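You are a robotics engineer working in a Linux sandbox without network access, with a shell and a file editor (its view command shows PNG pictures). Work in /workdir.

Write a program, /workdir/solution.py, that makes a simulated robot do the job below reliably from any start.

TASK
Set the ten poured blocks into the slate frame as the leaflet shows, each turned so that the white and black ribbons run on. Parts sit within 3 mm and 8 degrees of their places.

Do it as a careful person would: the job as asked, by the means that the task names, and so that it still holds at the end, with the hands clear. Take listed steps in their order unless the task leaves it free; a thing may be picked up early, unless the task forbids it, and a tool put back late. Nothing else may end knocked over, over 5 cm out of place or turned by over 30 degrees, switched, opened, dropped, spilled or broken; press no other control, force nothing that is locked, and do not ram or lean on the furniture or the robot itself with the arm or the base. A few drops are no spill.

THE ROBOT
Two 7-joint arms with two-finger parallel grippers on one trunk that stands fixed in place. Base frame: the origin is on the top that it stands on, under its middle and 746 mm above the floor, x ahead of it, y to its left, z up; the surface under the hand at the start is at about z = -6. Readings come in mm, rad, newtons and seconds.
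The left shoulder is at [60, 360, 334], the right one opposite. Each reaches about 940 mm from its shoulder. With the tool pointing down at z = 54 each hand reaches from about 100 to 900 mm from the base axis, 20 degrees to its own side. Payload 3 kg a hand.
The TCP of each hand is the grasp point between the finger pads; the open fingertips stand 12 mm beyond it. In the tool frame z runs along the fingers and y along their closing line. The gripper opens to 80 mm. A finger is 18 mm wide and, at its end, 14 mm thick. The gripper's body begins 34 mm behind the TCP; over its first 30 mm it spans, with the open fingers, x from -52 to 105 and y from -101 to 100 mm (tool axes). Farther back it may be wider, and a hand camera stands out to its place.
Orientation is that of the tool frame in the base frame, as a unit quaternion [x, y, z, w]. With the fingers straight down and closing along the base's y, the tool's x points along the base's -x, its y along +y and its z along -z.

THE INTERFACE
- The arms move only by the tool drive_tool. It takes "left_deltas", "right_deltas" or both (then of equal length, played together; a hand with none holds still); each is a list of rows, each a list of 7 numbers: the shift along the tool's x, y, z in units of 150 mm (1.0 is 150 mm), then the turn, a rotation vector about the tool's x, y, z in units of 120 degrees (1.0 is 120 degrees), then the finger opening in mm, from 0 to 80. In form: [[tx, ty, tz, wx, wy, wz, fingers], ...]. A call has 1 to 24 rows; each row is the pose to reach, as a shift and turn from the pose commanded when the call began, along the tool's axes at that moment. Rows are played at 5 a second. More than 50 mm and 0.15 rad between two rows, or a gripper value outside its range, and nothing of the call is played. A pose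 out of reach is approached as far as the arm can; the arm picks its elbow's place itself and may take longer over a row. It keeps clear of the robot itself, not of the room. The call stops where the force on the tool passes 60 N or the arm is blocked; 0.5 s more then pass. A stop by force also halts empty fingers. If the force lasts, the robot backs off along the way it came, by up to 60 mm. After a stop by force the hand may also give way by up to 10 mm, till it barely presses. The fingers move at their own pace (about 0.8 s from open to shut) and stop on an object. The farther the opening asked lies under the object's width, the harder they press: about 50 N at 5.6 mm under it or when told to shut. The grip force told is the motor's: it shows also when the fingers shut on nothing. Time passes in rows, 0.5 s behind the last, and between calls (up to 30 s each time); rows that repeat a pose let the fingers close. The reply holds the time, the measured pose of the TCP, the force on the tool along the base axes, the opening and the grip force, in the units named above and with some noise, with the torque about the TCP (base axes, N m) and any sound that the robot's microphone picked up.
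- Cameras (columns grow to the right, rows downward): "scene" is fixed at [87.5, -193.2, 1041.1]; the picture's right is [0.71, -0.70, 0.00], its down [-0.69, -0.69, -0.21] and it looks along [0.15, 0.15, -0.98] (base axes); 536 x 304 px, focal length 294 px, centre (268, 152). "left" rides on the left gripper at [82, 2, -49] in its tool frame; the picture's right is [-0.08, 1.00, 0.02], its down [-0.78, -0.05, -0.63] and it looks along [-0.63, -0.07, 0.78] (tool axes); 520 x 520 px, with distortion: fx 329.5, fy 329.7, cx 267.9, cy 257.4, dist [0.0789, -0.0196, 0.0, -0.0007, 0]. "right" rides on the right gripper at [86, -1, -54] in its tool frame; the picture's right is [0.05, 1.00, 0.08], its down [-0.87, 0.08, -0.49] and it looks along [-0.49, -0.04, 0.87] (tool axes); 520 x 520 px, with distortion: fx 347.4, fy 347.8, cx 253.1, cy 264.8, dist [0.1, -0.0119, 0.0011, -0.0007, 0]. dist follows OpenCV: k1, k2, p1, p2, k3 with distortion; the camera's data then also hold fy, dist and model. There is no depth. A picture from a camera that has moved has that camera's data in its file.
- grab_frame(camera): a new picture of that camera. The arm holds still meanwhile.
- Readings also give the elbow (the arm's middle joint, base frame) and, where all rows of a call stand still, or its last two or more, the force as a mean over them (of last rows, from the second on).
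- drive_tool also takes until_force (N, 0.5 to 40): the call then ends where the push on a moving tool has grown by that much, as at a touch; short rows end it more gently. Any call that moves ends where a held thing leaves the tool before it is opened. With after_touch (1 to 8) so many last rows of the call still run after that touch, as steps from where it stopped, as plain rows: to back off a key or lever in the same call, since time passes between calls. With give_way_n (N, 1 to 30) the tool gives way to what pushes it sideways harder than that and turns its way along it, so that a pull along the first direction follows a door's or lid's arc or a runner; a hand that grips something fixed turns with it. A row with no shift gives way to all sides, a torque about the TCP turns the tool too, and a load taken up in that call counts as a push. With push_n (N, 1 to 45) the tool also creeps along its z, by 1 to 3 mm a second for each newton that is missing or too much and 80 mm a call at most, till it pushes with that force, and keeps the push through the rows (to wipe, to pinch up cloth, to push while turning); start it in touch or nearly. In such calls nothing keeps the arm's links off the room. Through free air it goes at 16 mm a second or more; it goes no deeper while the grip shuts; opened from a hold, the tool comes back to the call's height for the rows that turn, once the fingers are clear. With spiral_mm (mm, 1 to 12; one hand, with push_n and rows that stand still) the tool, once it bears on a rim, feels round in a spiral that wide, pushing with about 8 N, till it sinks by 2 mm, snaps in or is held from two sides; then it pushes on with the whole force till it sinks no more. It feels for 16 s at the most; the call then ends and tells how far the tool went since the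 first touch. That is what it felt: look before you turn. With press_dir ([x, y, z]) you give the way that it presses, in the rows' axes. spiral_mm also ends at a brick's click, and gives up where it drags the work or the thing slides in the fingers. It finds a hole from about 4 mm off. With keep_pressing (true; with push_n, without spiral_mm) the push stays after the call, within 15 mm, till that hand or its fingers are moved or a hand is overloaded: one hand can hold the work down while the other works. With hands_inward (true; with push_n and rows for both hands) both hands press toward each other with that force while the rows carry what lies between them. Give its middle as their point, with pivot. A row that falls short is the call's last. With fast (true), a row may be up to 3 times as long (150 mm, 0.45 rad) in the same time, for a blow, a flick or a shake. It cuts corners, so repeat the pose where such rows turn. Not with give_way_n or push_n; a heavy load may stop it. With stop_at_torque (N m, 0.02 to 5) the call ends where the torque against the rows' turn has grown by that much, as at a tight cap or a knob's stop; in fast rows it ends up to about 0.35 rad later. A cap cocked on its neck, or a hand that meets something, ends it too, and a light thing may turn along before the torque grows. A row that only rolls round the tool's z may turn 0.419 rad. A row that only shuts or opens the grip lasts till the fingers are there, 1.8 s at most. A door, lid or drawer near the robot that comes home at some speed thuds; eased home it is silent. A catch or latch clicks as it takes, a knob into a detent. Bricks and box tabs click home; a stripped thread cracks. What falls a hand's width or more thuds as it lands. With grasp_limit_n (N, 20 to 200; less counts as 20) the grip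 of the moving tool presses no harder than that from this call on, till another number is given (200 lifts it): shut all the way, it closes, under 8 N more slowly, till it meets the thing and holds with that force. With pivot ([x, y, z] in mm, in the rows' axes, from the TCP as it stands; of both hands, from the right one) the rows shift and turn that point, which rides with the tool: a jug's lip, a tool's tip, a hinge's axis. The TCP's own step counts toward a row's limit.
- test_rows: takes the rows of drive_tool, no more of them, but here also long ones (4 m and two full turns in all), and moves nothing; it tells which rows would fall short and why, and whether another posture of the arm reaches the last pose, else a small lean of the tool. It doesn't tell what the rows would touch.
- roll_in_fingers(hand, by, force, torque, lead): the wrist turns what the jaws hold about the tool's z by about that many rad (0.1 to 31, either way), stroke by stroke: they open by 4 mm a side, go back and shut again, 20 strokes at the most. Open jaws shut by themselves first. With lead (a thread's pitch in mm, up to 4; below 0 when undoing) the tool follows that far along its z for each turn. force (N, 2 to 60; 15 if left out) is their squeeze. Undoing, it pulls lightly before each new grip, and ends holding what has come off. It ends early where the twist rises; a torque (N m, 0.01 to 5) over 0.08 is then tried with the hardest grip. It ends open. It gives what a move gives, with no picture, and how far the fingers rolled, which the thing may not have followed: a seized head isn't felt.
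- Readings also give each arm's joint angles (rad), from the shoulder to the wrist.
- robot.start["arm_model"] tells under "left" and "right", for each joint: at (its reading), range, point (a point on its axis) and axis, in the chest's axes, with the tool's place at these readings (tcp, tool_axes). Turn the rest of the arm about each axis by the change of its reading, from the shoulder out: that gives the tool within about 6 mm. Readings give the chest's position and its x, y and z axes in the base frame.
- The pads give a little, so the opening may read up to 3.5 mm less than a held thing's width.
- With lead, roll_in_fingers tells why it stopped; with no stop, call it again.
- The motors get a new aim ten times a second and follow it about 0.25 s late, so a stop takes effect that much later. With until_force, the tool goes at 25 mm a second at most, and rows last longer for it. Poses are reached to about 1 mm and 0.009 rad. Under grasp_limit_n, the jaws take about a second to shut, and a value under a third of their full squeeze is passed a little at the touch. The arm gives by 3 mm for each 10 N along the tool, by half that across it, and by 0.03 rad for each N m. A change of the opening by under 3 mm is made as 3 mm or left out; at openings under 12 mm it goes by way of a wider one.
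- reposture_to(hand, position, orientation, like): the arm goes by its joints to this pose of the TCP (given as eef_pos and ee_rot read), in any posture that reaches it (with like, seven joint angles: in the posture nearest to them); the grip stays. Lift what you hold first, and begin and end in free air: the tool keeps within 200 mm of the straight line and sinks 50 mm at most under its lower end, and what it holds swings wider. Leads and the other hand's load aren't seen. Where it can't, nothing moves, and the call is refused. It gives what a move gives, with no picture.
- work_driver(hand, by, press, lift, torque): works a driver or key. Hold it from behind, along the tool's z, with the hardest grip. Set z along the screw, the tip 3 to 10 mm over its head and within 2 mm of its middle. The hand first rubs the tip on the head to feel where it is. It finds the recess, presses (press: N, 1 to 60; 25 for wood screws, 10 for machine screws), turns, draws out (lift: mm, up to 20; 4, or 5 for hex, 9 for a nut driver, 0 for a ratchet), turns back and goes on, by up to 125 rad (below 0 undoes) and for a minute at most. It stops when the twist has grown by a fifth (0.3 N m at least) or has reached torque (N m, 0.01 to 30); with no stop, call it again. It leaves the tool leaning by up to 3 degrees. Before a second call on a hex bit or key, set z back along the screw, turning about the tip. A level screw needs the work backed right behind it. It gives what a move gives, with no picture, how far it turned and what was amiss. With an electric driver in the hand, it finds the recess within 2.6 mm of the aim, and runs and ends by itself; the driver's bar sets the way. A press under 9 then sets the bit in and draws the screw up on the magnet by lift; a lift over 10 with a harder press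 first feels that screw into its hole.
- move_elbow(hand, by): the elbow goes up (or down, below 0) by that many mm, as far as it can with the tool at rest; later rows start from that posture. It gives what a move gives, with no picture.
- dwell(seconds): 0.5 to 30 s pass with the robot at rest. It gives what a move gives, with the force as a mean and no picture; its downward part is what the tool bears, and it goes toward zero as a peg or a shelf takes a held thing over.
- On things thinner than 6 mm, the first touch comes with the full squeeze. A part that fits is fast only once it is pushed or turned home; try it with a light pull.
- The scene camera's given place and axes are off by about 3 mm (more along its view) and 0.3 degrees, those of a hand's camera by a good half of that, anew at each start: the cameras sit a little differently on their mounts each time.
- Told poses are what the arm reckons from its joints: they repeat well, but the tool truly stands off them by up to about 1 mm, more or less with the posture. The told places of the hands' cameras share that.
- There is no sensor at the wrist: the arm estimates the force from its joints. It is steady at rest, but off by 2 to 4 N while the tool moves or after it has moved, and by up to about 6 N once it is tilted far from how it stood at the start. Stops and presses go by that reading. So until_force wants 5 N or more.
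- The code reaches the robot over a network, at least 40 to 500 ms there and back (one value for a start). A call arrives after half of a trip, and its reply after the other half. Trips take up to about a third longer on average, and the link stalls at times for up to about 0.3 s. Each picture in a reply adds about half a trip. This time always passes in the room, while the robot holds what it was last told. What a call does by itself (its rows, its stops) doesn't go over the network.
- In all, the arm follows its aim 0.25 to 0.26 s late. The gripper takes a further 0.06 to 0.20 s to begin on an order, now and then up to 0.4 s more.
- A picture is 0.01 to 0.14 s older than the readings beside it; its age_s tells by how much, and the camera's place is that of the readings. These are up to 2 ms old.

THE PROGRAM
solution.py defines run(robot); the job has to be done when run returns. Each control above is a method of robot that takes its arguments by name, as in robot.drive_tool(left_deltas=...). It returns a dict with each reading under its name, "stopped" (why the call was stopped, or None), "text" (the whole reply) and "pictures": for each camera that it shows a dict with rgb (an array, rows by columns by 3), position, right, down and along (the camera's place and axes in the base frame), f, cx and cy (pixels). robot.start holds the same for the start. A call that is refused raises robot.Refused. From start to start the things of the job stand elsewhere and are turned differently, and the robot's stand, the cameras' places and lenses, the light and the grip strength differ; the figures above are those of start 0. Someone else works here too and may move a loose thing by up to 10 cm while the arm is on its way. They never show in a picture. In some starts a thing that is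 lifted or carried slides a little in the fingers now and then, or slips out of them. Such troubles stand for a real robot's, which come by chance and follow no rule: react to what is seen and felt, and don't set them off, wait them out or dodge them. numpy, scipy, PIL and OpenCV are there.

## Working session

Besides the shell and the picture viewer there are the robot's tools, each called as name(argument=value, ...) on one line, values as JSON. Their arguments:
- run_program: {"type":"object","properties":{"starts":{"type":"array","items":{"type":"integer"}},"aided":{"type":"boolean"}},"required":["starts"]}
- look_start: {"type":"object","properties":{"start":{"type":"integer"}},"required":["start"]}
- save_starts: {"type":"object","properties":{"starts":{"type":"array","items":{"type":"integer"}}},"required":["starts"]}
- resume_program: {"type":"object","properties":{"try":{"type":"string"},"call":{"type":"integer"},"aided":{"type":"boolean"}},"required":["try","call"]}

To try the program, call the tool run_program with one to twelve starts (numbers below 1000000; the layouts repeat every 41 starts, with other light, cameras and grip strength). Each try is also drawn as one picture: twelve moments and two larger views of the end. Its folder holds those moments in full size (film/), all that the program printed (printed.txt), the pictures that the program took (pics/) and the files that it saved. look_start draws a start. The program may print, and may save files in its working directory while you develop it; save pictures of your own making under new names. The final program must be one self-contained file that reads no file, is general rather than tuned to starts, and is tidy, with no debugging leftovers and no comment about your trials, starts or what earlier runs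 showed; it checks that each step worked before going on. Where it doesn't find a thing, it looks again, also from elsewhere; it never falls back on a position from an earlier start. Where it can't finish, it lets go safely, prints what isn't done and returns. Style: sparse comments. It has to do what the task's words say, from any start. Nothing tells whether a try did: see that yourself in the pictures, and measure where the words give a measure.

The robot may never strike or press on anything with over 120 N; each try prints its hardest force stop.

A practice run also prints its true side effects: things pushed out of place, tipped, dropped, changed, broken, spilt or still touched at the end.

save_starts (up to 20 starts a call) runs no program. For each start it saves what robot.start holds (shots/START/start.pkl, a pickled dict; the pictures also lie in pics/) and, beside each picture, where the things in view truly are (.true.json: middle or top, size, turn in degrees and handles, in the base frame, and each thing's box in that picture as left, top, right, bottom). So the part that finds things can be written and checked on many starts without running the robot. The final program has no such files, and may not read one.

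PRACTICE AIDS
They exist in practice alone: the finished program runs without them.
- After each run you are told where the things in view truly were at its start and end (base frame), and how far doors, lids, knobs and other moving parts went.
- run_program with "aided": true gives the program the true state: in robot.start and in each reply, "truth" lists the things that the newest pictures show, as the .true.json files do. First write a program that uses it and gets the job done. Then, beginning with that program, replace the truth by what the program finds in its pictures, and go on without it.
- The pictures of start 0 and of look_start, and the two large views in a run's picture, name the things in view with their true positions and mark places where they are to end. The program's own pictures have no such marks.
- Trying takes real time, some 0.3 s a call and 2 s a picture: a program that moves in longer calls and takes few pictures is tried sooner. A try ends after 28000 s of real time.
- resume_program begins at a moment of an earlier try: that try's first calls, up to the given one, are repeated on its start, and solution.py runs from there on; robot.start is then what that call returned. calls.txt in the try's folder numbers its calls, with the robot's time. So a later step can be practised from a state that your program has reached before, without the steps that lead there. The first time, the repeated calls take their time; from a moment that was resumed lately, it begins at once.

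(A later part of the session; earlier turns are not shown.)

```bash
cd /workdir && cat src/c1_core.py src/c2_eyes.py
```

```text
# ---------------------------------------------------------------- pictures and edges

# A finger as a chain of convex parts in the tool's axes, with y counted outward from its pad.
FINGER_LEVELS = [[[x, y, z] for x in (-wide, wide) for y in (inner, outer)]
                 for z, wide, inner, outer in ((13, 11, -2, 16), (-11, 12, -2, 22), (-26, 14, 10, 36), (-40, 16, 10, 44))]
FINGER_PARTS = np.array([lower + upper for lower, upper in zip(FINGER_LEVELS, FINGER_LEVELS[1:])], float)


def corners(half):
    return np.array([[-1, -1], [1, -1], [1, 1], [-1, 1]]) * half


def ring(centre, half, z):
    """The four sides of a level rectangle."""
    points = np.column_stack([centre + corners(half), np.full(4, z)])
    return np.stack([points, np.roll(points, -1, 0)], 1)


def pieces(edges, length):
    """Cuts edges into pieces of about that length, leaving out their very ends."""
    cut = []
    for start, end in edges:
        size = np.linalg.norm(end - start)
        points = start + np.linspace(0.03, size - 0.03, max(1, round(size / length)) + 1)[:, None] * (end - start) / size
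        cut.extend(zip(points[:-1], points[1:]))
    return np.array(cut)


def behind_box(points, eye, centre, half, axes):
    """Which points a box hides from the eye."""
    start = (eye - centre) @ axes
    bounds = (np.stack([-half, half]) - start) / ((points - eye) @ axes + 1e-9)[..., None, :]
    enter, leave = bounds.min(-2).max(-1), bounds.max(-2).min(-1)
    return (enter < leave) & (enter < 1) & (leave > 0)


def remap(image, pixels, border=cv2.BORDER_REPLICATE):
    count = pixels.size // 2
    table = np.resize(pixels.astype(np.float32), (count // 500 + 1, 500, 2))
    values = cv2.remap(image, table, None, cv2.INTER_LINEAR, borderMode=border)
    return values.reshape(-1, *image.shape[2:])[:count].reshape(pixels.shape[:-1] + image.shape[2:])


class View:
    """A picture of a hand's camera. Its mount holds the shift and turn that correct the camera's told place."""

    def __init__(self, picture, hand, state, mount):
        self.hand, self.mount = hand, mount
        self.rgb = picture["rgb"].astype(np.float32)
        self.log = cv2.GaussianBlur(np.log(self.rgb + 15), None, 0.7)
        self.eye = np.array(picture["position"], float)
        self.axes = np.array([picture[name] for name in ("right", "down", "along")], float)
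        self.focal = np.array([picture["f"], picture.get("fy", picture["f"])])
        self.middle = np.array([picture["cx"], picture["cy"]])
        self.distortion = picture.get("dist", np.zeros(5))
        self.tcp = np.array(state[hand + "_eef_pos"])
        self.tool = Rotation.from_quat(state[hand + "_ee_rot"]).as_matrix()
        self.free = np.ones(self.rgb.shape[:2], np.uint8)
        for side, part in product((-1, 1), FINGER_PARTS):
            outline = (part + [0, state[hand + "_opening"] / 2, 0]) * [1, side, 1]
            pixels = self.project(outline @ self.tool.T + self.tcp)
            cv2.fillConvexPoly(self.free, cv2.convexHull(np.int32(pixels)), 0)

    def project(self, points, mount=None):
        mount = self.mount if mount is None else mount
        local = (points - self.eye) @ self.axes.T
        local = local + np.cross(mount[3:], local) + mount[:3]
        x, y = np.moveaxis(np.clip(local[..., :2] / np.maximum(local[..., 2:], 1e-3), -1.6, 1.6), -1, 0)
        k1, k2, p1, p2, k3 = self.distortion
        square = np.minimum(x * x + y * y, 2)
        radial = 1 + square * (k1 + square * (k2 + square * k3))
        bent = [x * radial + 2 * p1 * x * y + p2 * (square + 2 * x * x), y * radial + p1 * (square + 2 * y * y) + 2 * p2 * x * y]
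        return np.stack(bent, -1) * self.focal + self.middle

    def shows(self, pixels):
        return remap(self.free, pixels, cv2.BORDER_CONSTANT) > 0

    def flatten(self, origin, across, down, columns, rows):
        """The picture on a grid in a plane, and where it is valid."""
        grid = origin + np.arange(columns)[:, None] * across + np.arange(rows)[:, None, None] * down
        pixels = self.project(grid)
        valid = self.shows(pixels)
        steps = np.linalg.norm(np.diff(pixels, axis=1), axis=-1)[valid[:, 1:]]
        blur = 0.4 * np.median(steps) if steps.size else 0
        return remap(cv2.GaussianBlur(self.rgb, None, blur) if blur > 0.5 else self.rgb, pixels), valid

    def edge_peaks(self, ends, reach):
        """Offsets and weights of the straight colour steps that run alongside each piece."""
        along = ends[:, 1] - ends[:, 0]
        normals = along[:, ::-1] * [1, -1] / np.linalg.norm(along, axis=1)[:, None]
        offsets = np.arange(-reach - 2, reach + 3)
        points = ends[:, :1] + np.linspace(0, 1, 9)[:, None] * along[:, None]
        pixels = points[:, :, None] + offsets[:, None] * normals[:, None, None]
        colours = remap(self.log, pixels)
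        slopes = (colours[:, :, 2:] - colours[:, :, :-2]) / 2
        strength = np.linalg.norm(slopes.mean(1), axis=-1)
        scatter = np.linalg.norm(slopes.std(1), axis=-1)
        before, here, after = strength[:, :-2], strength[:, 1:-1], strength[:, 2:]
        peak = (here > before) & (here >= after) & self.shows(pixels).all(1)[:, 2:-2]
        shift = np.clip((after - before) / (2 * (2 * here - before - after) + 1e-9), -0.5, 0.5)
        weights = peak * here ** 2 / (here ** 2 + 2 * scatter[:, 1:-1] ** 2 + 0.015 ** 2)
        return normals, offsets[2:-2] + shift, weights


def fit_edges(views, outline, guess, spread, tries=0, reach=5):
    """Fits a model to the edges in the views.

    outline(parameters) gives the ends of the model's visible pieces in each view. With tries, so many
    parameter sets within the spread round the guess are rated first. Returns the parameters and the
    share of the pieces that lie on an edge.
    """
    best = np.zeros(len(guess))
    for reach, tries, widths in ((reach, tries, (2.5, 1.8, 1.2, 1.0)), (4, 0, (1.2, 1.0, 0.8, 0.8))):
        ends = outline(guess + best * spread)
        found = [view.edge_peaks(part, reach) for view, part in zip(views, ends) if len(part)]
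        if not found:
            return guess, 0.0
        normals, offsets, weights = (np.concatenate(part) for part in zip(*found))
        strongest = np.argsort(-weights, 1)[:, :max(3, reach // 2)]
        offsets, weights = np.take_along_axis(offsets, strongest, 1), np.take_along_axis(weights, strongest, 1)
        middles = np.concatenate(ends).mean(1)
        moved = [np.concatenate(outline(guess + (best + step) * spread)).mean(1) for step in 0.01 * np.eye(len(guess))]
        slopes = ((np.array(moved) - middles) * normals).sum(-1) / 0.01
        offsets = offsets + (best @ slopes)[:, None]

        def votes(trials, width):
            misses = offsets - (trials @ slopes)[..., None]
            return misses, weights * np.exp(-0.5 * (misses / width) ** 2)

        trials = best[None]
        if tries:
            trials = np.random.default_rng(0).normal(0, 1, (tries, len(guess))) * np.linspace(0, 1.2, tries)[:, None] ** 0.5
            scores = np.concatenate([votes(part, 2.5)[1].max(-1).sum(-1) for part in np.array_split(trials, tries // 200 + 1)])
            trials = trials[np.argsort(0.2 * (trials ** 2).sum(1) - scores)[:40]]
        for width in widths:
            misses, vote = votes(trials, width)
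            chosen = vote.argmax(-1)[..., None]
            miss, vote = np.take_along_axis(misses, chosen, -1)[..., 0], np.take_along_axis(vote, chosen, -1)[..., 0]
            weighted = slopes * vote[:, None] / 0.7 ** 2
            trials = trials + np.linalg.solve(weighted @ slopes.T + np.eye(len(guess)), weighted @ miss[..., None] - trials[..., None])[..., 0]
        support = votes(trials, 1.0)[1].max(-1)
        winner = np.argmax(support.sum(1) - 0.2 * (trials ** 2).sum(1))
        best = trials[winner]
    return guess + best * spread, support[winner].mean()


# ---------------------------------------------------------------- finding things

SLAB_INSIDE = np.array(list(product(np.linspace(-2.95, 2.95, 7), (-1.36, -0.6, 0.4, 1.36))))
SLAB_AROUND = pieces(ring(0, SLAB + 0.2, 0), 0.8).mean(1)[:, :2]
PANEL_EDGES = pieces(np.concatenate([ring(0, SLAB, 0), ring(BRASS_AT, BRASS, 0)]
                                    + [ring(pocket, 0.495, 0) for pocket in POCKETS]), 0.8)[..., :2]
TOP_EDGES = pieces(np.concatenate([ring(0, SLAB, RIM), ring(BRASS_AT, BRASS, BRASS_TOP)]
                                  + [ring(pocket, POCKET, RIM) for pocket in POCKETS]), 0.35)
FOOT_EDGES = pieces(ring(0, SLAB, 0), 0.35)
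FLOOR_EDGES = pieces(ring(0, POCKET, FLOOR), 0.35)
ROUNDING = 0.007
MOUNT_SPREAD, POSE_SPREAD = np.repeat([1.1, 0.002], 3), np.repeat([0.4, 0.0007], 3)

# A block's face is compared on a disc of points, which fits on it at any turn.
FACE_STEPS, FACE_YAWS = 15, np.arange(36) * np.pi / 18
DISC = np.array([(x, y) for y in range(-7, 8) for x in range(-7, 8) if x * x + y * y <= 50]) / FACE_STEPS
SHADING = np.linalg.qr(np.column_stack([np.tile(np.eye(3), (len(DISC), 1)), np.repeat(DISC, 3, 0)]))[0].astype(np.float32)


def patterns(faces):
    """Faces as unit vectors, free of their mean colour and of a slope in brightness."""
    faces = faces.reshape(len(faces), -1)
    faces = faces - faces @ SHADING @ SHADING.T
    return faces / (np.linalg.norm(faces, axis=1, keepdims=True) + 1e-3)


def on_leaflet(points, leaflets, table):
    """Where points of the view from above lie, for one leaflet (x, y, yaw, width) or an array of them."""
    x, y, yaw, width = np.moveaxis(leaflets, -1, 0)[..., None]
    side, up = (PANEL_AT + PANEL_UNIT * points).T
    side, back, up = side * width, up * width * np.cos(LEAFLET_SLOPE), up * width * np.sin(LEAFLET_SLOPE)
    return np.stack([x + side * np.cos(yaw) - back * np.sin(yaw), y + side * np.sin(yaw) + back * np.cos(yaw), table + up], -1)


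def on_frame(points, frames, table):
    """Where points of the frame's top lie, for an array of frames (x, y, yaw, block width)."""
    x, y, yaw, unit = np.moveaxis(frames, -1, 0)[..., None]
    side, back = points[:, 0] * unit, points[:, 1] * unit
    return np.stack([x + side * np.cos(yaw) - back * np.sin(yaw), y + side * np.sin(yaw) + back * np.cos(yaw),
                     table + RIM * unit + 0 * side], -1)


def find_slabs(views, cues, place, size, yaws, hidden):
    """Likely places (x, y, yaw, size) of a dark slab on light ground. place(points, places) lays its points out."""
    points = np.vstack([SLAB_INSIDE, SLAB_AROUND])
    pattern = np.r_[-np.ones(len(SLAB_INSIDE)), np.ones(len(SLAB_AROUND))].astype(np.float32)
    images = [[cv2.GaussianBlur(cue, None, 1.5) for cue in cues(*cv2.split(view.log))] for view in views]

    def rate(middles):
        places = middles.copy()
        places[:, :2] = 2 * middles[:, :2] - place(np.zeros((1, 2)), middles)[:, 0, :2]
        laid, total = place(points, places), 0
        for view, layers in zip(views, images):
            pixels = view.project(laid)
            seen = view.shows(pixels)
            count = seen.sum(1, keepdims=True) + 1e-3
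            wanted, *shown = (seen * (values - (seen * values).sum(1, keepdims=True) / count)
                              for values in [pattern] + [remap(layer, pixels) for layer in layers])
            for values in shown:
                likeness = (values * wanted).sum(1) / np.sqrt(((values ** 2).sum(1) + 0.1) * ((wanted ** 2).sum(1) + 1))
                total = total + np.maximum(likeness - 0.2, 0) ** 2 * seen.mean(1) ** 2
        return total, places

    grid = np.array(list(product(np.arange(100, 900, 15.0), np.arange(-600, 700, 15.0), [0], [size])))
    spots = np.column_stack([grid[:, :2], np.full(len(grid), place(np.zeros((1, 2)), grid[:1])[0, 0, 2])])
    darker = np.zeros(len(grid), bool)
    for view, layers in zip(views, images):
        contrast = cv2.blur(sum(layers), (151, 151)) - cv2.blur(sum(layers), (31, 31))
        darker |= (remap(contrast, view.project(spots)) > 0.06) & ~hidden(view, spots)
    if not darker.any():
        return []
    middles = np.concatenate([grid[darker] + [0, 0, yaw, 0] for yaw in yaws])
    scores = np.concatenate([rate(part)[0] for part in np.array_split(middles, len(middles) // 2000 + 1)])
    random, found = np.random.default_rng(0), []
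    for _ in range(6):
        best = middles[scores.argmax()]
        scores[np.linalg.norm(middles[:, :2] - best[:2], axis=1) < 45] = 0
        for share in (1, 0.6, 0.3, 0.15):
            trials = np.vstack([best, best + random.normal(0, share, (250, 4)) * [8, 8, 0.1, 0.05 * size]])
            trials[:, 3] = np.clip(trials[:, 3], 0.85 * size, 1.15 * size)
            rated, places = rate(trials)
            best = trials[rated.argmax()]
        found.append(places[rated.argmax()])
    return found


class Eyes:
    def __init__(self, robot, scene):
        self.robot, self.scene = robot, scene
        self.mounts = {hand: np.zeros(6) for hand in HANDS}
        self.faces = None

    def take(self, hand, state):
        return View(self.robot.grab_frame(camera=hand)["pictures"][hand], hand, state, self.mounts[hand])

    # ---- the leaflet

    def fit_leaflet(self, views, guess, spread):
        def lay(leaflet):
            return on_leaflet(PANEL_EDGES.reshape(-1, 2), leaflet[:4], self.scene.table + leaflet[4]).reshape(-1, 2, 3)

        guess = np.append(guess, 0)
        front = turn(guess[2]) @ [0, -np.sin(LEAFLET_SLOPE), np.cos(LEAFLET_SLOPE)]
        sight = [view.eye - lay(guess)[0, 0] for view in views]
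        views = [view for view, way in zip(views, sight) if way @ front > 0.3 * np.linalg.norm(way)]
        seen = [view.shows(view.project(lay(guess))).all(1) for view in views]
        if sum(part.mean() for part in seen) < 0.6:
            return guess, 0.0
        return fit_edges(views, lambda leaflet: [view.project(lay(leaflet)[part]) for view, part in zip(views, seen)],
                         guess, spread, 3000, 10)

    def find_leaflet(self, views):
        table = self.scene.table
        guesses = find_slabs(views, lambda r, g, b: [np.minimum(r, np.minimum(g, b))],
                             lambda points, places: on_leaflet(points, places, table), 420, np.arange(-3.4, 0.3, 0.2), self.hidden)
        fits = [self.fit_leaflet(views, guess, np.array([3, 3, 0.04, 8, 3])) for guess in guesses]
        self.dbg = fits
        leaflet, support = max(fits, key=lambda fit: fit[1], default=(None, 0))
        if support > 0.45:
            self.scene.leaflet = leaflet[:4]
        return support > 0.45

    # ---- the frame

    def hidden(self, view, points, without=None):
        covered = ~view.shows(view.project(points)) | self.behind_leaflet(view, points)
        for k in self.scene.blocks:
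            if k != without:
                centre, half, yaw = self.scene.block_box(k)
                covered |= behind_box(points, view.eye, centre, half + 2.5, turn(yaw))
        return covered

    def frame_edges(self, view, frame):
        """The visible pieces of a frame (x, y, z, yaw, block width), in its own axes."""
        eye = (view.eye - frame[:3]) @ turn(frame[3]) / frame[4]
        foot = ~behind_box(FOOT_EDGES, eye, np.array([0, 0, RIM / 2]), np.append(SLAB - 0.005, RIM / 2), np.eye(3)).any(1)
        edges = [TOP_EDGES, FOOT_EDGES[foot]]
        for pocket in np.column_stack([POCKETS, np.zeros(10)]):
            at_rim = FLOOR_EDGES + (eye - pocket - FLOOR_EDGES) * (RIM - FLOOR) / (eye[2] - FLOOR)
            edges.append(pocket + FLOOR_EDGES[np.abs(at_rim[..., :2]).max((1, 2)) < POCKET - 0.03])
        edges = np.concatenate(edges)
        return edges[~self.hidden(view, self.lay(edges, frame)).any(1)]

    @staticmethod
    def lay(edges, frame):
        return edges @ turn(frame[3]).T * frame[4] + frame[:3]

    def fit_frame(self, views, guess, spread, tries, reach):
        edges = [self.frame_edges(view, guess) for view in views]
        return fit_edges(views, lambda frame: [view.project(self.lay(part, frame)) for view, part in zip(views, edges)],
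                         guess, spread, tries, reach)

    def find_frame(self, views):
        scene = self.scene
        guesses = find_slabs(views, lambda r, g, b: [r, r - b], lambda points, places: on_frame(points, places, scene.table),
                             scene.unit, np.arange(0, np.pi, 0.2), self.hidden)
        spread = np.array([3, 3, 3, 0.03, 1])
        fits = [self.fit_frame(views, np.array([x, y, scene.table, yaw + way_round, unit]), spread, 1500, 8)
                for x, y, yaw, unit in guesses[:4] for way_round in (0, np.pi)]
        self.dbg = fits
        if not fits:
            return False
        frame, support = self.unslipped(views, *max(fits, key=lambda fit: fit[1]), spread)
        self.dbg = fits + [(frame, support)]
        if support > 0.6:
            scene.frame, scene.table, scene.unit = frame[[0, 1, 3]], frame[2], frame[4]
        return support > 0.6

    def unslipped(self, views, frame, support, spread):
        """The pockets also fit a column or a row off, or turned end for end: picks the best of these."""
        fits = [(frame, support)]
        for column, row, flipped in product(range(-2, 3), (-1, 0, 1), (0, 1)):
            shift = turn(frame[3]) @ [column * PITCH, row * PITCH + flipped * POCKETS[:2, 1].sum(), 0] * frame[4]
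            fits.append(self.fit_frame(views, frame + np.r_[shift, flipped * np.pi, 0], spread, 0, 4))
        return self.fit_frame(views, max(fits, key=lambda fit: fit[1])[0], spread, 500, 6)

    def calibrate(self, views):
        """Fits the frame's place and size together with both cameras' mounts."""
        scene, frame, sights = self.scene, self.frame_guess(), []
        self.dbg = []
        for view in views:
            edges = self.frame_edges(view, frame)
            if len(edges) < 70:
                continue
            near, _ = self.fit_frame([view], frame, np.array([3, 3, 4, 0.015, 0]), 3000, 14)
            laid = self.lay(edges, near)
            mount, support = fit_edges([view], lambda mount: [view.project(laid, mount)], view.mount, 2 * MOUNT_SPREAD)
            self.dbg.append(support)
            if support > 0.7:
                points = edges[::len(edges) // 20, 0]
                sights.append((view, points, view.project(self.lay(points, near), mount)))
        if len(sights) < 3:
            return False
        guess = np.r_[frame, np.zeros(12 + 6 * len(sights))]
        spread = np.r_[10, 10, 10, 0.1, 3, MOUNT_SPREAD, MOUNT_SPREAD, np.tile(POSE_SPREAD, len(sights))]

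        def misses(change):
            values = guess + change * spread
            mounts = dict(zip(HANDS, values[5:17].reshape(2, 6)))
            return np.concatenate([change] + [(view.project(self.lay(points, values), mounts[view.hand] + slack) - pixels).ravel() / 0.15
                                              for (view, points, pixels), slack in zip(sights, values[17:].reshape(-1, 6))])

        fit = least_squares(misses, np.zeros(len(guess)), loss="soft_l1", f_scale=2)
        values = guess + fit.x * spread
        self.dbg = np.array(self.dbg), np.std(values[17:].reshape(-1, 6), 0) * [1, 1, 1, 1e3, 1e3, 1e3], fit.fun[len(guess):].std() * 0.15
        scene.frame, scene.table, scene.unit = values[[0, 1, 3]], values[2], values[4]
        for mount, value in zip(self.mounts.values(), values[5:17].reshape(2, 6)):
            mount[:] = value
        return True

    def frame_guess(self):
        x, y, yaw = self.scene.frame
        return np.array([x, y, self.scene.table, yaw, self.scene.unit])

    # ---- the blocks

    def read_leaflet(self, view):
        """Cuts each block's face out of the leaflet's view from above, and turns it all ways round."""
        spread = np.array([4, 4, 0.03, 8, 0.7])
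        leaflet, _ = self.fit_leaflet([view], self.scene.leaflet, 1.5 * spread)
        leaflet, support = self.fit_leaflet([view], leaflet[:4], spread)
        self.dbg = support
        disc = np.concatenate([DISC @ turn(yaw)[:2, :2] for yaw in FACE_YAWS])
        pixels = view.project(np.array([on_leaflet(pocket + disc, leaflet[:4], self.scene.table + leaflet[4]) for pocket in POCKETS]))
        if support < 0.5 or not view.shows(pixels).all():
            return False
        step = np.median(np.linalg.norm(np.diff(pixels[0], axis=0), axis=1))
        faces = remap(cv2.GaussianBlur(view.rgb, None, 0.4 * step), pixels).reshape(-1, len(DISC), 3)
        self.faces = patterns(faces).reshape(10, len(FACE_YAWS), -1)
        self.scene.leaflet = leaflet[:4]
        return True

    def sightings(self, view, ks, low, high, lift=0.0):
        """Where the faces of these blocks show between two corners: (likeness, number, x, y, z, yaw) each."""
        scene, found = self.scene, []
        step = scene.unit / FACE_STEPS
        columns, rows = np.int32((np.asarray(high) - low) / step)
        offsets = np.int32(np.round(DISC * FACE_STEPS))
        disc = np.zeros((FACE_STEPS, FACE_STEPS), np.uint8)
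        disc[tuple((offsets + FACE_STEPS // 2).T)] = 1
        for height in set(HEIGHTS[ks]):
            origin = np.append(low, scene.table + lift + height * scene.unit)
            image, valid = view.flatten(origin, np.array([step, 0, 0]), np.array([0, step, 0]), columns, rows)
            detail = cv2.blur(np.abs(image - cv2.blur(image, (7, 7))).mean(-1), (9, 9)) / cv2.blur(image.mean(-1) + 10, (9, 9))
            y, x = np.nonzero(cv2.erode(np.uint8(valid), disc, borderValue=0) & (detail > 0.03))
            spots = origin + np.column_stack([x, y, 0 * x]) * step
            sight = view.eye - spots
            usable = (sight[:, 2] > 0.35 * np.linalg.norm(sight, axis=1)) & ~self.behind_leaflet(view, spots)
            x, y, spots = x[usable], y[usable], spots[usable]
            if not len(x):
                continue
            patches = patterns(image[y[:, None] + offsets[:, 1], x[:, None] + offsets[:, 0]])
            for k in (k for k in ks if HEIGHTS[k] == height):
                likeness = patches @ self.faces[k].T
                best, yaws = likeness.max(1), FACE_YAWS[likeness.argmax(1)]
                for _ in range(2):
                    i = best.argmax()
                    found.append((best[i], k, *spots[i, :2], scene.table + lift, yaws[i]))
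                    best[np.linalg.norm(spots - spots[i], axis=1) < scene.unit] = -1
        return sorted(found, reverse=True)

    def behind_leaflet(self, view, points):
        if self.scene.leaflet is None:
            return np.zeros(points.shape[:-1], bool)
        x, y, yaw, width = self.scene.leaflet
        axes = Rotation.from_euler("xz", [LEAFLET_SLOPE, yaw]).as_matrix()
        half = np.array([0.5, 0.37, 0.005]) * width
        return behind_box(points, view.eye, [x, y, self.scene.table] + axes[:, 1] * half[1], half, axes)

    def fit_block(self, view, k, centre, axes, ways, spread, tries, reach):
        """Fits block k, shifting it along and turning it about the ways. Returns its middle, axes and support."""
        unit, height = self.scene.unit, HEIGHTS[k]
        half = np.array([0.5, 0.5, height / 2]) - ROUNDING
        top, bottom = ring(0, half[:2], half[2]), ring(0, half[:2], -half[2])
        edges = pieces(np.concatenate([top, bottom, np.stack([bottom[:, 0], top[:, 0]], 1)]), 0.2) * unit
        for tries, reach in ((tries, reach), (0, 4)):
            laid = edges @ axes.T + centre
            covered = behind_box(laid, view.eye, centre, half * unit - 0.05, axes) | self.hidden(view, laid, k)
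            if self.scene.frame is not None:
                middle, size, yaw = self.scene.frame_box()
                covered |= behind_box(laid, view.eye, middle, size + [0, 0, 0.5], turn(yaw))
            shown = edges[~covered.any(1)]
            self.dbg = [view.project(shown @ axes.T + centre)]
            if len(shown) < 12:
                return centre, axes, 0.0

            def moved(change):
                return centre + ways @ change[:3], Rotation.from_rotvec(ways @ change[3:]).as_matrix() @ axes

            def outline(change):
                middle, turned = moved(change)
                return [view.project(shown @ turned.T + middle)]

            change, support = fit_edges([view], outline, np.zeros(6), spread, tries, reach)
            centre, axes = moved(change)
            self.dbg = outline(0 * change)
        return centre, axes, support
```

```bash
cd /workdir && cat src/d_job.py
```

```text
# ---------------------------------------------------------------- the job

class Setback(Exception):
    """A step did not work out; the scene has to be looked at again."""


class Transfer:
    def __init__(self, cost, hand, grip, opening, slanted, route, place):
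        self.cost, self.hand, self.grip, self.opening = cost, hand, grip, opening
        self.slanted, self.route, self.place = slanted, route, place


class Mover:
    """Drives the arms. One arm works at a time while the other is parked."""

    def __init__(self, robot, scene):
        self.robot, self.state, self.scene = robot, robot.start, scene
        self.arms = {hand: Arm(hand, robot.start) for hand in HANDS}
        self.planner = Planner(scene, self.arms)
        self.opening = dict.fromkeys(HANDS, 80.0)

    def joints(self, hand):
        return np.array(self.state[hand + "_joint angles"])

    def rotation(self, hand):
        return Rotation.from_quat(self.state[hand + "_ee_rot"])

    def pose(self, hand):
        axes = self.rotation(hand).as_matrix()
        return np.r_[self.state[hand + "_eef_pos"], np.arctan2(-axes[0, 1], axes[1, 1]), np.arctan2(axes[2, 0], -axes[2, 2])]

    def width(self, hand):
        return self.state[hand + "_opening"]

    def rows(self, hand, poses):
        back = self.rotation(hand).inv()
        shifts = back.apply(poses[:, :3] - self.pose(hand)[:3]) / 150
        turns = (back * Rotation.from_matrix(tool_axes(poses))).as_rotvec()
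        for i in range(1, len(turns)):
            if np.linalg.norm(turns[i] - turns[i - 1]) > np.pi:  # past a half turn, go on the same way round
                turns[i] *= 1 - 2 * np.pi / np.linalg.norm(turns[i])
        turns /= np.radians(120)
        return {hand + "_deltas": np.column_stack([shifts, turns, np.full(len(poses), self.opening[hand])]).tolist()}

    def between(self, hand, waypoints, pace):
        """Poses from here through the waypoints, pace times a full row apart."""
        last, poses = self.pose(hand), []
        last[3] = waypoints[0][3] - wrap(waypoints[0][3] - last[3])
        for pose in waypoints:
            count = max(1, int(np.ceil(row_count(last, pose) / pace)))
            poses.extend(np.linspace(last, pose, count + 1)[1:])
            last = pose
        return np.array(poses)

    def drive(self, hand, waypoints, pace=1.0, **options):
        """Returns whether the last waypoint was reached without a stop."""
        poses = self.between(hand, waypoints, pace)
        for chunk in np.array_split(poses, np.ceil(len(poses) / 22)):
            self.state = self.robot.drive_tool(**self.rows(hand, chunk), **options)
            miss = self.pose(hand) - chunk[-1]
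            if self.state["stopped"] or np.linalg.norm(miss[:3]) > 4 or abs(wrap(miss[3:])).max() > 0.025:
                return False
        return True

    def move(self, hand, waypoints, pace=1.0):
        if not self.drive(hand, waypoints, pace):
            raise Setback(f"the {hand} hand fell short: {self.state['stopped'] or 'out of reach'}")

    def set_fingers(self, hand, opening):
        self.opening[hand] = float(opening)
        self.state = self.robot.drive_tool(**{hand + "_deltas": [[0.0] * 6 + [self.opening[hand]]] * 2})

    def allowed(self, hand, route):
        poses = self.between(hand, route.waypoints, 8)
        return len(poses) <= 24 and "short" not in self.robot.test_rows(**self.rows(hand, poses))["text"]

    def find_route(self, hand, goals, loaded=False):
        """The best route to any of the goals (hover, last) that the robot agrees to, and that goal's index."""
        trips = [(self.joints(hand), self.pose(hand), *goal) for goal in goals]
        for detours in (3, 40 // len(goals) + 8):
            found = self.planner.routes(hand, trips, self.joints(other(hand)), loaded, detours)
            ranked = sorted(((route, i) for i, routes in enumerate(found) for route in routes[:6]), key=lambda r: r[0].cost)
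            for route, i in ranked[:10]:
                if self.allowed(hand, route):
                    return route, i
        return None, None

    def go(self, hand, goals):
        """Goes to the handiest of the poses; returns whether any could be reached."""
        route, _ = self.find_route(hand, [(goal, goal) for goal in goals])
        if route:
            self.move(hand, route.waypoints[:-1])
        return route is not None

    def swing(self, hand, goal):
        """Goes to a posture by the joints, if that way is clear; returns whether it got there."""
        start = self.joints(hand)
        if not self.planner.swing_is_clear(hand, start, goal, self.joints(other(hand))):
            return False
        steps = np.linspace(start, goal, int(np.abs(goal - start).max() / 1.6) + 2)[1:]
        for joints, position, axes in zip(steps, *self.arms[hand].forward(steps)[:2]):
            try:
                self.state = self.robot.reposture_to(hand=hand, position=position.tolist(), like=joints.tolist(),
                                                     orientation=Rotation.from_matrix(axes).as_quat().tolist())
            except self.robot.Refused:
                return False
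            if self.state["stopped"]:
                raise Setback(f"the {hand} arm was stopped: {self.state['stopped']}")
        return True

    def park(self, hand):
        arm = self.arms[hand]
        postures = [np.r_[outward * np.sign(arm.base[1]), PARKED] for outward in (0.35, 0, -0.4, -0.8, -1.1)]
        postures = [joints for joints in postures if self.planner.is_roomy(hand, joints)]
        if any(np.abs(self.joints(hand) - joints).max() < 0.25 for joints in postures[:1]):
            return
        for joints in postures:
            if self.swing(hand, joints):
                return
            position = arm.forward(joints[None])[0][0]
            if self.go(hand, [np.r_[position, joints[0], 0.45]]):
                self.swing(hand, joints)
                return
        raise Setback(f"the {hand} arm finds no way to park")


class Job:
    def __init__(self, robot):
        self.scene = Scene()
        self.mover = Mover(robot, self.scene)
        self.planner = self.mover.planner
        self.eyes = Eyes(robot, self.scene)
        self.seated = set()
        self.calibrated = set()
        self.held = None
        self.on_table = []

    # ---- looking

    def look(self, hand):
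        return self.eyes.take(hand, self.mover.state)

    def look_at(self, hand, target, distance, yaws, leans):
        """A picture with the target a little behind its middle, away from the fingers; None if out of reach."""
        position, aim = self.eyes.mounts[hand]
        poses = np.array([[0, 0, 0, yaw, lean] for yaw in yaws for lean in leans], float)
        poses[:, :3] = target - tool_axes(poses) @ (position + distance * aim)
        self.mover.park(other(hand))
        self.mover.opening[hand] = 80.0
        return self.look(hand) if self.mover.go(hand, poses) else None

    def hands_by_reach(self, point):
        return sorted(HANDS, key=lambda hand: abs(np.linalg.norm(point[:2] - self.mover.arms[hand].base) - 480))

    def bearing(self, hand, point):
        x, y = point[:2] - self.mover.arms[hand].base
        return np.arctan2(y, x)

    def find_leaflet(self):
        mover, views = self.mover, []
        for hand in HANDS:
            mover.move(hand, [raised(mover.pose(hand), max(0, 430 - mover.pose(hand)[2]))])
        for left, right in FIRST_LOOKS:
            stations = {"left": np.array(left), "right": np.array(right)}
            for hand in sorted(HANDS, key=lambda hand: abs(mover.pose(hand)[1] - stations[hand][1])):
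                mover.go(hand, [stations[hand]])
            views += [self.look(hand) for hand in HANDS]
            if self.eyes.find_leaflet(views):
                return views
        raise Setback("the leaflet was not found")

    def read_leaflet(self, views):
        panel, yaw = self.eyes.panel_centre(), self.scene.leaflet[2] + np.pi / 2
        for distance, hand in product((230, 280), self.hands_by_reach(panel)):
            view = self.look_at(hand, panel, distance, yaw + np.array([0, -0.15, 0.15]), (-0.3, -0.1))
            if view and self.eyes.read_leaflet(view, views):
                return
        raise Setback("the leaflet could not be read")

    def calibrate(self, hand):
        """Looks at the frame from several sides, for its size and place and for the camera's true mount."""
        centre = self.scene.frame_box()[0]
        bearing, views = self.bearing(hand, centre), []
        for yaws, leans in (((-1.5, -1.2), (0.3, 0.1)), ((0, -0.3, 0.3), (0.6, 0.75)), ((1.5, 1.2), (0.3, 0.1)),
                            ((0.3, 0, 0.6), (-0.15, 0))):
            views.append(self.look_at(hand, centre, 260, bearing + np.array(yaws), leans))
        if not self.eyes.calibrate(hand, [view for view in views if view], first=not self.calibrated):
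            raise Setback("the frame could not be measured")
        self.calibrated.add(hand)

    def survey(self, views):
        """Finds the frame and all blocks, looking from further places as long as something is missing."""
        if self.eyes.survey(views, self.seated):
            return
        for target in SEARCH_TARGETS:
            target = np.append(target, self.scene.table)
            for hand in self.hands_by_reach(target):
                view = self.look_at(hand, target, 480, self.bearing(hand, target) + np.array([0, -0.6, 0.6]), (0.3, 0.55))
                if view:
                    views.append(view)
                    break
            if self.eyes.survey(views, self.seated):
                return
        raise Setback("not everything was found")

    def overview(self):
        for hand in HANDS:
            self.mover.park(hand)
        return [self.look(hand) for hand in HANDS]

    # ---- planning

    def openings(self, k, grip, place):
        """The widest finger opening and the kinds of approach that leave room round a block."""
        pose = grip.pose(self.scene, k, place)
        for spare in (14, 9, 5):
            opening = self.scene.unit + spare
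            if self.planner.hand_gap(pose, opening, k) < 1.5:
                continue
            for slanted in ((False, True) if abs(grip.lean) > 0.25 else (False,)):
                way = np.linspace(pose, grip.hover(self.scene, k, place, slanted), 5)[1:]
                if all(self.planner.hand_gap(step, opening, k) > 1.5 for step in way):
                    return opening, slanted
        return None

    def transfers(self, k, grips, places, detours, hands=HANDS):
        """Ways to take block k to one of the places, cheapest first."""
        scene, mover, options = self.scene, self.mover, []
        source = scene.blocks[k]
        usable = [(grip, *room) for grip in grips if (room := self.openings(k, grip, source))]
        for hand in hands:
            start, idle = (mover.joints(hand), mover.pose(hand)), mover.joints(other(hand))
            trips = [(*start, grip.hover(scene, k, source, slanted), grip.pose(scene, k, source)) for grip, _, slanted in usable]
            picks = [(routes[0], *use) for routes, use in zip(self.planner.routes(hand, trips, idle, False, detours), usable) if routes]
            picks = sorted(picks, key=lambda pick: pick[0].cost)[:max(2, 16 // len(places))]
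            pairs = [(pick, place) for pick in picks for place in places
                     if self.planner.hand_gap(raised(pick[1].pose(scene, k, place), 2), scene.unit + 6, k) > 0]
            trips = [(route.joints, route.waypoints[2], grip.hover(scene, k, place, False), grip.pose(scene, k, place))
                     for (route, grip, _, _), place in pairs]
            for routes, ((route, grip, opening, slanted), place) in zip(self.planner.routes(hand, trips, idle, True, detours), pairs):
                if routes:
                    cost = route.cost + routes[0].cost + 60 * abs(grip.lean) + abs(grip.shift) + 2 * (scene.unit + 14 - opening)
                    options.append(Transfer(cost, hand, grip, opening, slanted, route, place))
        return sorted(options, key=lambda option: option.cost)

    def direct(self, k):
        options = []
        for leans, detours in (((0,), 3), ((0, 0.15, -0.15, 0.3), 10)):
            grips = [Grip(side, lean, 0, False) for side in range(4) for lean in leans]
            options += self.transfers(k, grips, [self.scene.seat(k)], detours)
            if any(option.cost < 80 for option in options):
                break
        return sorted(options, key=lambda option: option.cost)

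    def free_spots(self, k):
        """Clear places amid the things on the table, best first."""
        scene = self.scene
        hull = cv2.convexHull(np.float32(self.on_table))
        grid = np.array([[x, y, scene.table + 5] for x in range(100, 800, 20) for y in range(-500, 640, 20)
                         if cv2.pointPolygonTest(hull, (x, y), True) > 15])
        room = np.min([box_distance(grid, *box) for box in scene.boxes(k)] + [scene.leaflet_distance(grid) - 50], 0)
        reach = np.array([np.linalg.norm(grid[:, :2] - arm.base, axis=1) for arm in self.mover.arms.values()])
        awkward = (np.maximum(310 - reach, 0) + np.maximum(reach - 720, 0)).sum(0) + np.maximum(230 - grid[:, 0], 0)
        way = sum(np.linalg.norm(grid[:, :2] - end[:2], axis=1) for end in (scene.blocks[k], scene.seat(k)))
        cost = awkward + 0.1 * way + 3 * np.maximum(80 - room, 0)
        spots = []
        for i in np.argsort(cost):
            if room[i] > 0.75 * scene.unit + 15 and all(np.linalg.norm(grid[i, :2] - spot) > 100 for spot in spots):
                spots.append(grid[i, :2])
        return spots[:6]

    def relays(self, k, onward=True):
        """Ways to set block k down on a free spot, from which it can then go to its pocket."""
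        scene, source = self.scene, self.scene.blocks[k]
        grips = [Grip(side, lean, shift, True) for side in range(4)
                 for lean in (0, 0.25, -0.2, 0.5, -0.35, 0.7, -0.45, 0.85) for shift in (0, -7, 7, -14, 14)]
        for spot in self.free_spots(k):
            places = [np.r_[spot, scene.table, scene.frame[2] + i * np.pi / 2] for i in range(4)]
            for option in self.transfers(k, grips, places, 8)[:6]:
                scene.blocks[k] = option.place
                leads_on = not onward or self.direct(k)
                scene.blocks[k] = source
                if leads_on:
                    yield option

    # ---- handling

    def approach(self, k, options):
        """Brings a hand over the block by the first option that the robot agrees to."""
        scene, mover = self.scene, self.mover
        for option, _ in zip(options, range(12)):
            hand, source = option.hand, scene.blocks[k]
            route = option.route
            if hand not in self.calibrated:
                self.calibrate(hand)
                raise Setback("planning anew")
            if mover.allowed(hand, route):
                mover.opening[hand] = option.opening
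                mover.move(hand, route.waypoints[:-1])
                return option
        return None

    def pick(self, k, option):
        scene, mover, hand, grip = self.scene, self.mover, option.hand, option.grip
        expected = scene.blocks[k]
        if not self.eyes.locate_block(self.look(hand), k):
            raise Setback(f"block {k} is not where it was")
        source = scene.blocks[k]
        if np.linalg.norm(source[:2] - expected[:2]) > 10 or abs(wrap(source[3] - expected[3])) > 0.15:
            return False
        pose, hover = grip.pose(scene, k, source), grip.hover(scene, k, source, option.slanted)
        near = pose + (hover - pose) * 18 / (hover[2] - pose[2])
        mover.move(hand, [hover, near], 0.6)
        if not mover.drive(hand, [pose], 0.09, until_force=9):
            raise Setback(f"the fingers met something over block {k}")
        mover.set_fingers(hand, 0)
        if abs(mover.width(hand) - scene.unit + 1) > 3.5:
            raise Setback(f"block {k} was not caught")
        self.held = hand, k, source, pose
        mover.move(hand, [raised(pose, 4), hover], 0.5)
        return True

    def carry(self, k, option, place):
        scene, mover, hand = self.scene, self.mover, option.hand
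        goal = option.grip.hover(scene, k, place, False), option.grip.pose(scene, k, place)
        route, _ = mover.find_route(hand, [goal], loaded=True)
        if route is None:
            raise Setback(f"there is no way to carry block {k}")
        mover.move(hand, route.waypoints[:-1])

    def release(self, hand, rise):
        self.mover.set_fingers(hand, self.scene.unit + 7)
        self.held = None
        self.mover.move(hand, [raised(self.mover.pose(hand), rise)], 0.6)

    def set_down(self, k, option):
        hand, mover = option.hand, self.mover
        self.carry(k, option, option.place)
        pose = option.grip.pose(self.scene, k, option.place)
        mover.move(hand, [raised(pose, 12)], 0.6)
        mover.drive(hand, [raised(pose, -6)], 0.05, until_force=6)
        self.scene.blocks[k] = option.place
        self.release(hand, 50)

    def insert(self, k, option):
        scene, mover, hand = self.scene, self.mover, option.hand
        self.carry(k, option, scene.seat(k))
        depth = (RIM - FLOOR) * scene.unit
        for attempt in range(4):
            seated = self.eyes.seated_pose(self.look(hand), k, option.grip, mover.pose(hand))
            if seated is None:
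                raise Setback(f"block {k} or the frame is not where it should be")
            level = np.r_[seated[:2], mover.pose(hand)[2], seated[3:]]
            mover.move(hand, [level, raised(seated, depth + 7)], 0.5)
            for gap in (4.5, 3):
                mover.move(hand, [raised(seated, depth + gap)], 0.5)
            miss = mover.pose(hand) - seated
            for _ in range(3):
                before = mover.pose(hand)[2]
                mover.drive(hand, [raised(seated, -3)], 0.045, until_force=6)
                print("insert", k, attempt, np.round(miss, 2), np.round(mover.pose(hand) - seated, 2), mover.state[hand + "_contact_force"])
                if mover.pose(hand)[2] - seated[2] < 1.5 or before - mover.pose(hand)[2] < 0.7:
                    break
            if mover.pose(hand)[2] - seated[2] < depth / 2:
                scene.blocks[k] = scene.seat(k)
                self.release(hand, 55)
                if not self.eyes.is_seated(self.look(hand), k):
                    raise Setback(f"block {k} does not sit right")
                self.seated.add(k)
                return
            mover.move(hand, [raised(mover.pose(hand), 30)], 0.5)
        raise Setback(f"block {k} does not go in")

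    def advance(self, waiting):
        """Does one transfer for one of the waiting blocks."""
        for hand in HANDS:
            self.mover.park(hand)
        for k in waiting:
            for options, put in ((self.direct, self.insert), (self.relays, self.set_down)):
                option = self.approach(k, options(k))
                if option:
                    print("block", k, option.hand, put.__name__, round(option.cost), vars(option.grip), option.opening, option.slanted, self.mover.state["t"])
                    if self.pick(k, option):
                        put(k, option)
                    return
        raise Setback("no block can be reached")

    def recover(self):
        mover = self.mover
        if self.held:
            hand = self.held[0]
            mover.set_fingers(hand, 70)
            self.held = None
        for hand in HANDS:
            if mover.pose(hand)[2] < 90:
                mover.drive(hand, [raised(mover.pose(hand), 50)])
        self.survey(self.overview())

    def run(self):
        views = self.find_leaflet()
        views += self.overview()
        self.read_leaflet(views)
        self.survey(views)
        scene = self.scene
        x, y, yaw, width = scene.leaflet
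        self.on_table = [[0, 0], *(place[:2] for place in scene.blocks.values()),
                         *([x, y] + side * width * turn(yaw)[:2, 0] for side in (-0.5, 0.5))]
        for step in STEPS:
            for _ in range(20):
                waiting = [k for k in step if k not in self.seated]
                if not waiting:
                    break
                try:
                    self.advance(waiting)
                except Setback as setback:
                    print(setback, self.mover.state["t"])
                    if "anew" not in str(setback):
                        print(self.mover.state["text"])
                        self.recover()
        self.overview()
        print("seated", sorted(self.seated))


PARKED = [-0.48, 0, 2.02, 0, 2.04, 0.07]
FIRST_LOOKS = (((330, 260, 500, -0.25, 0.3), (300, -110, 500, 0.25, 0.3)),)
SEARCH_TARGETS = ((250, 0), (600, 400), (150, 150), (150, -150), (400, -300), (300, 520))


def run(robot):
    np.set_printoptions(suppress=True, precision=3, linewidth=150)
    Job(robot).run()
```

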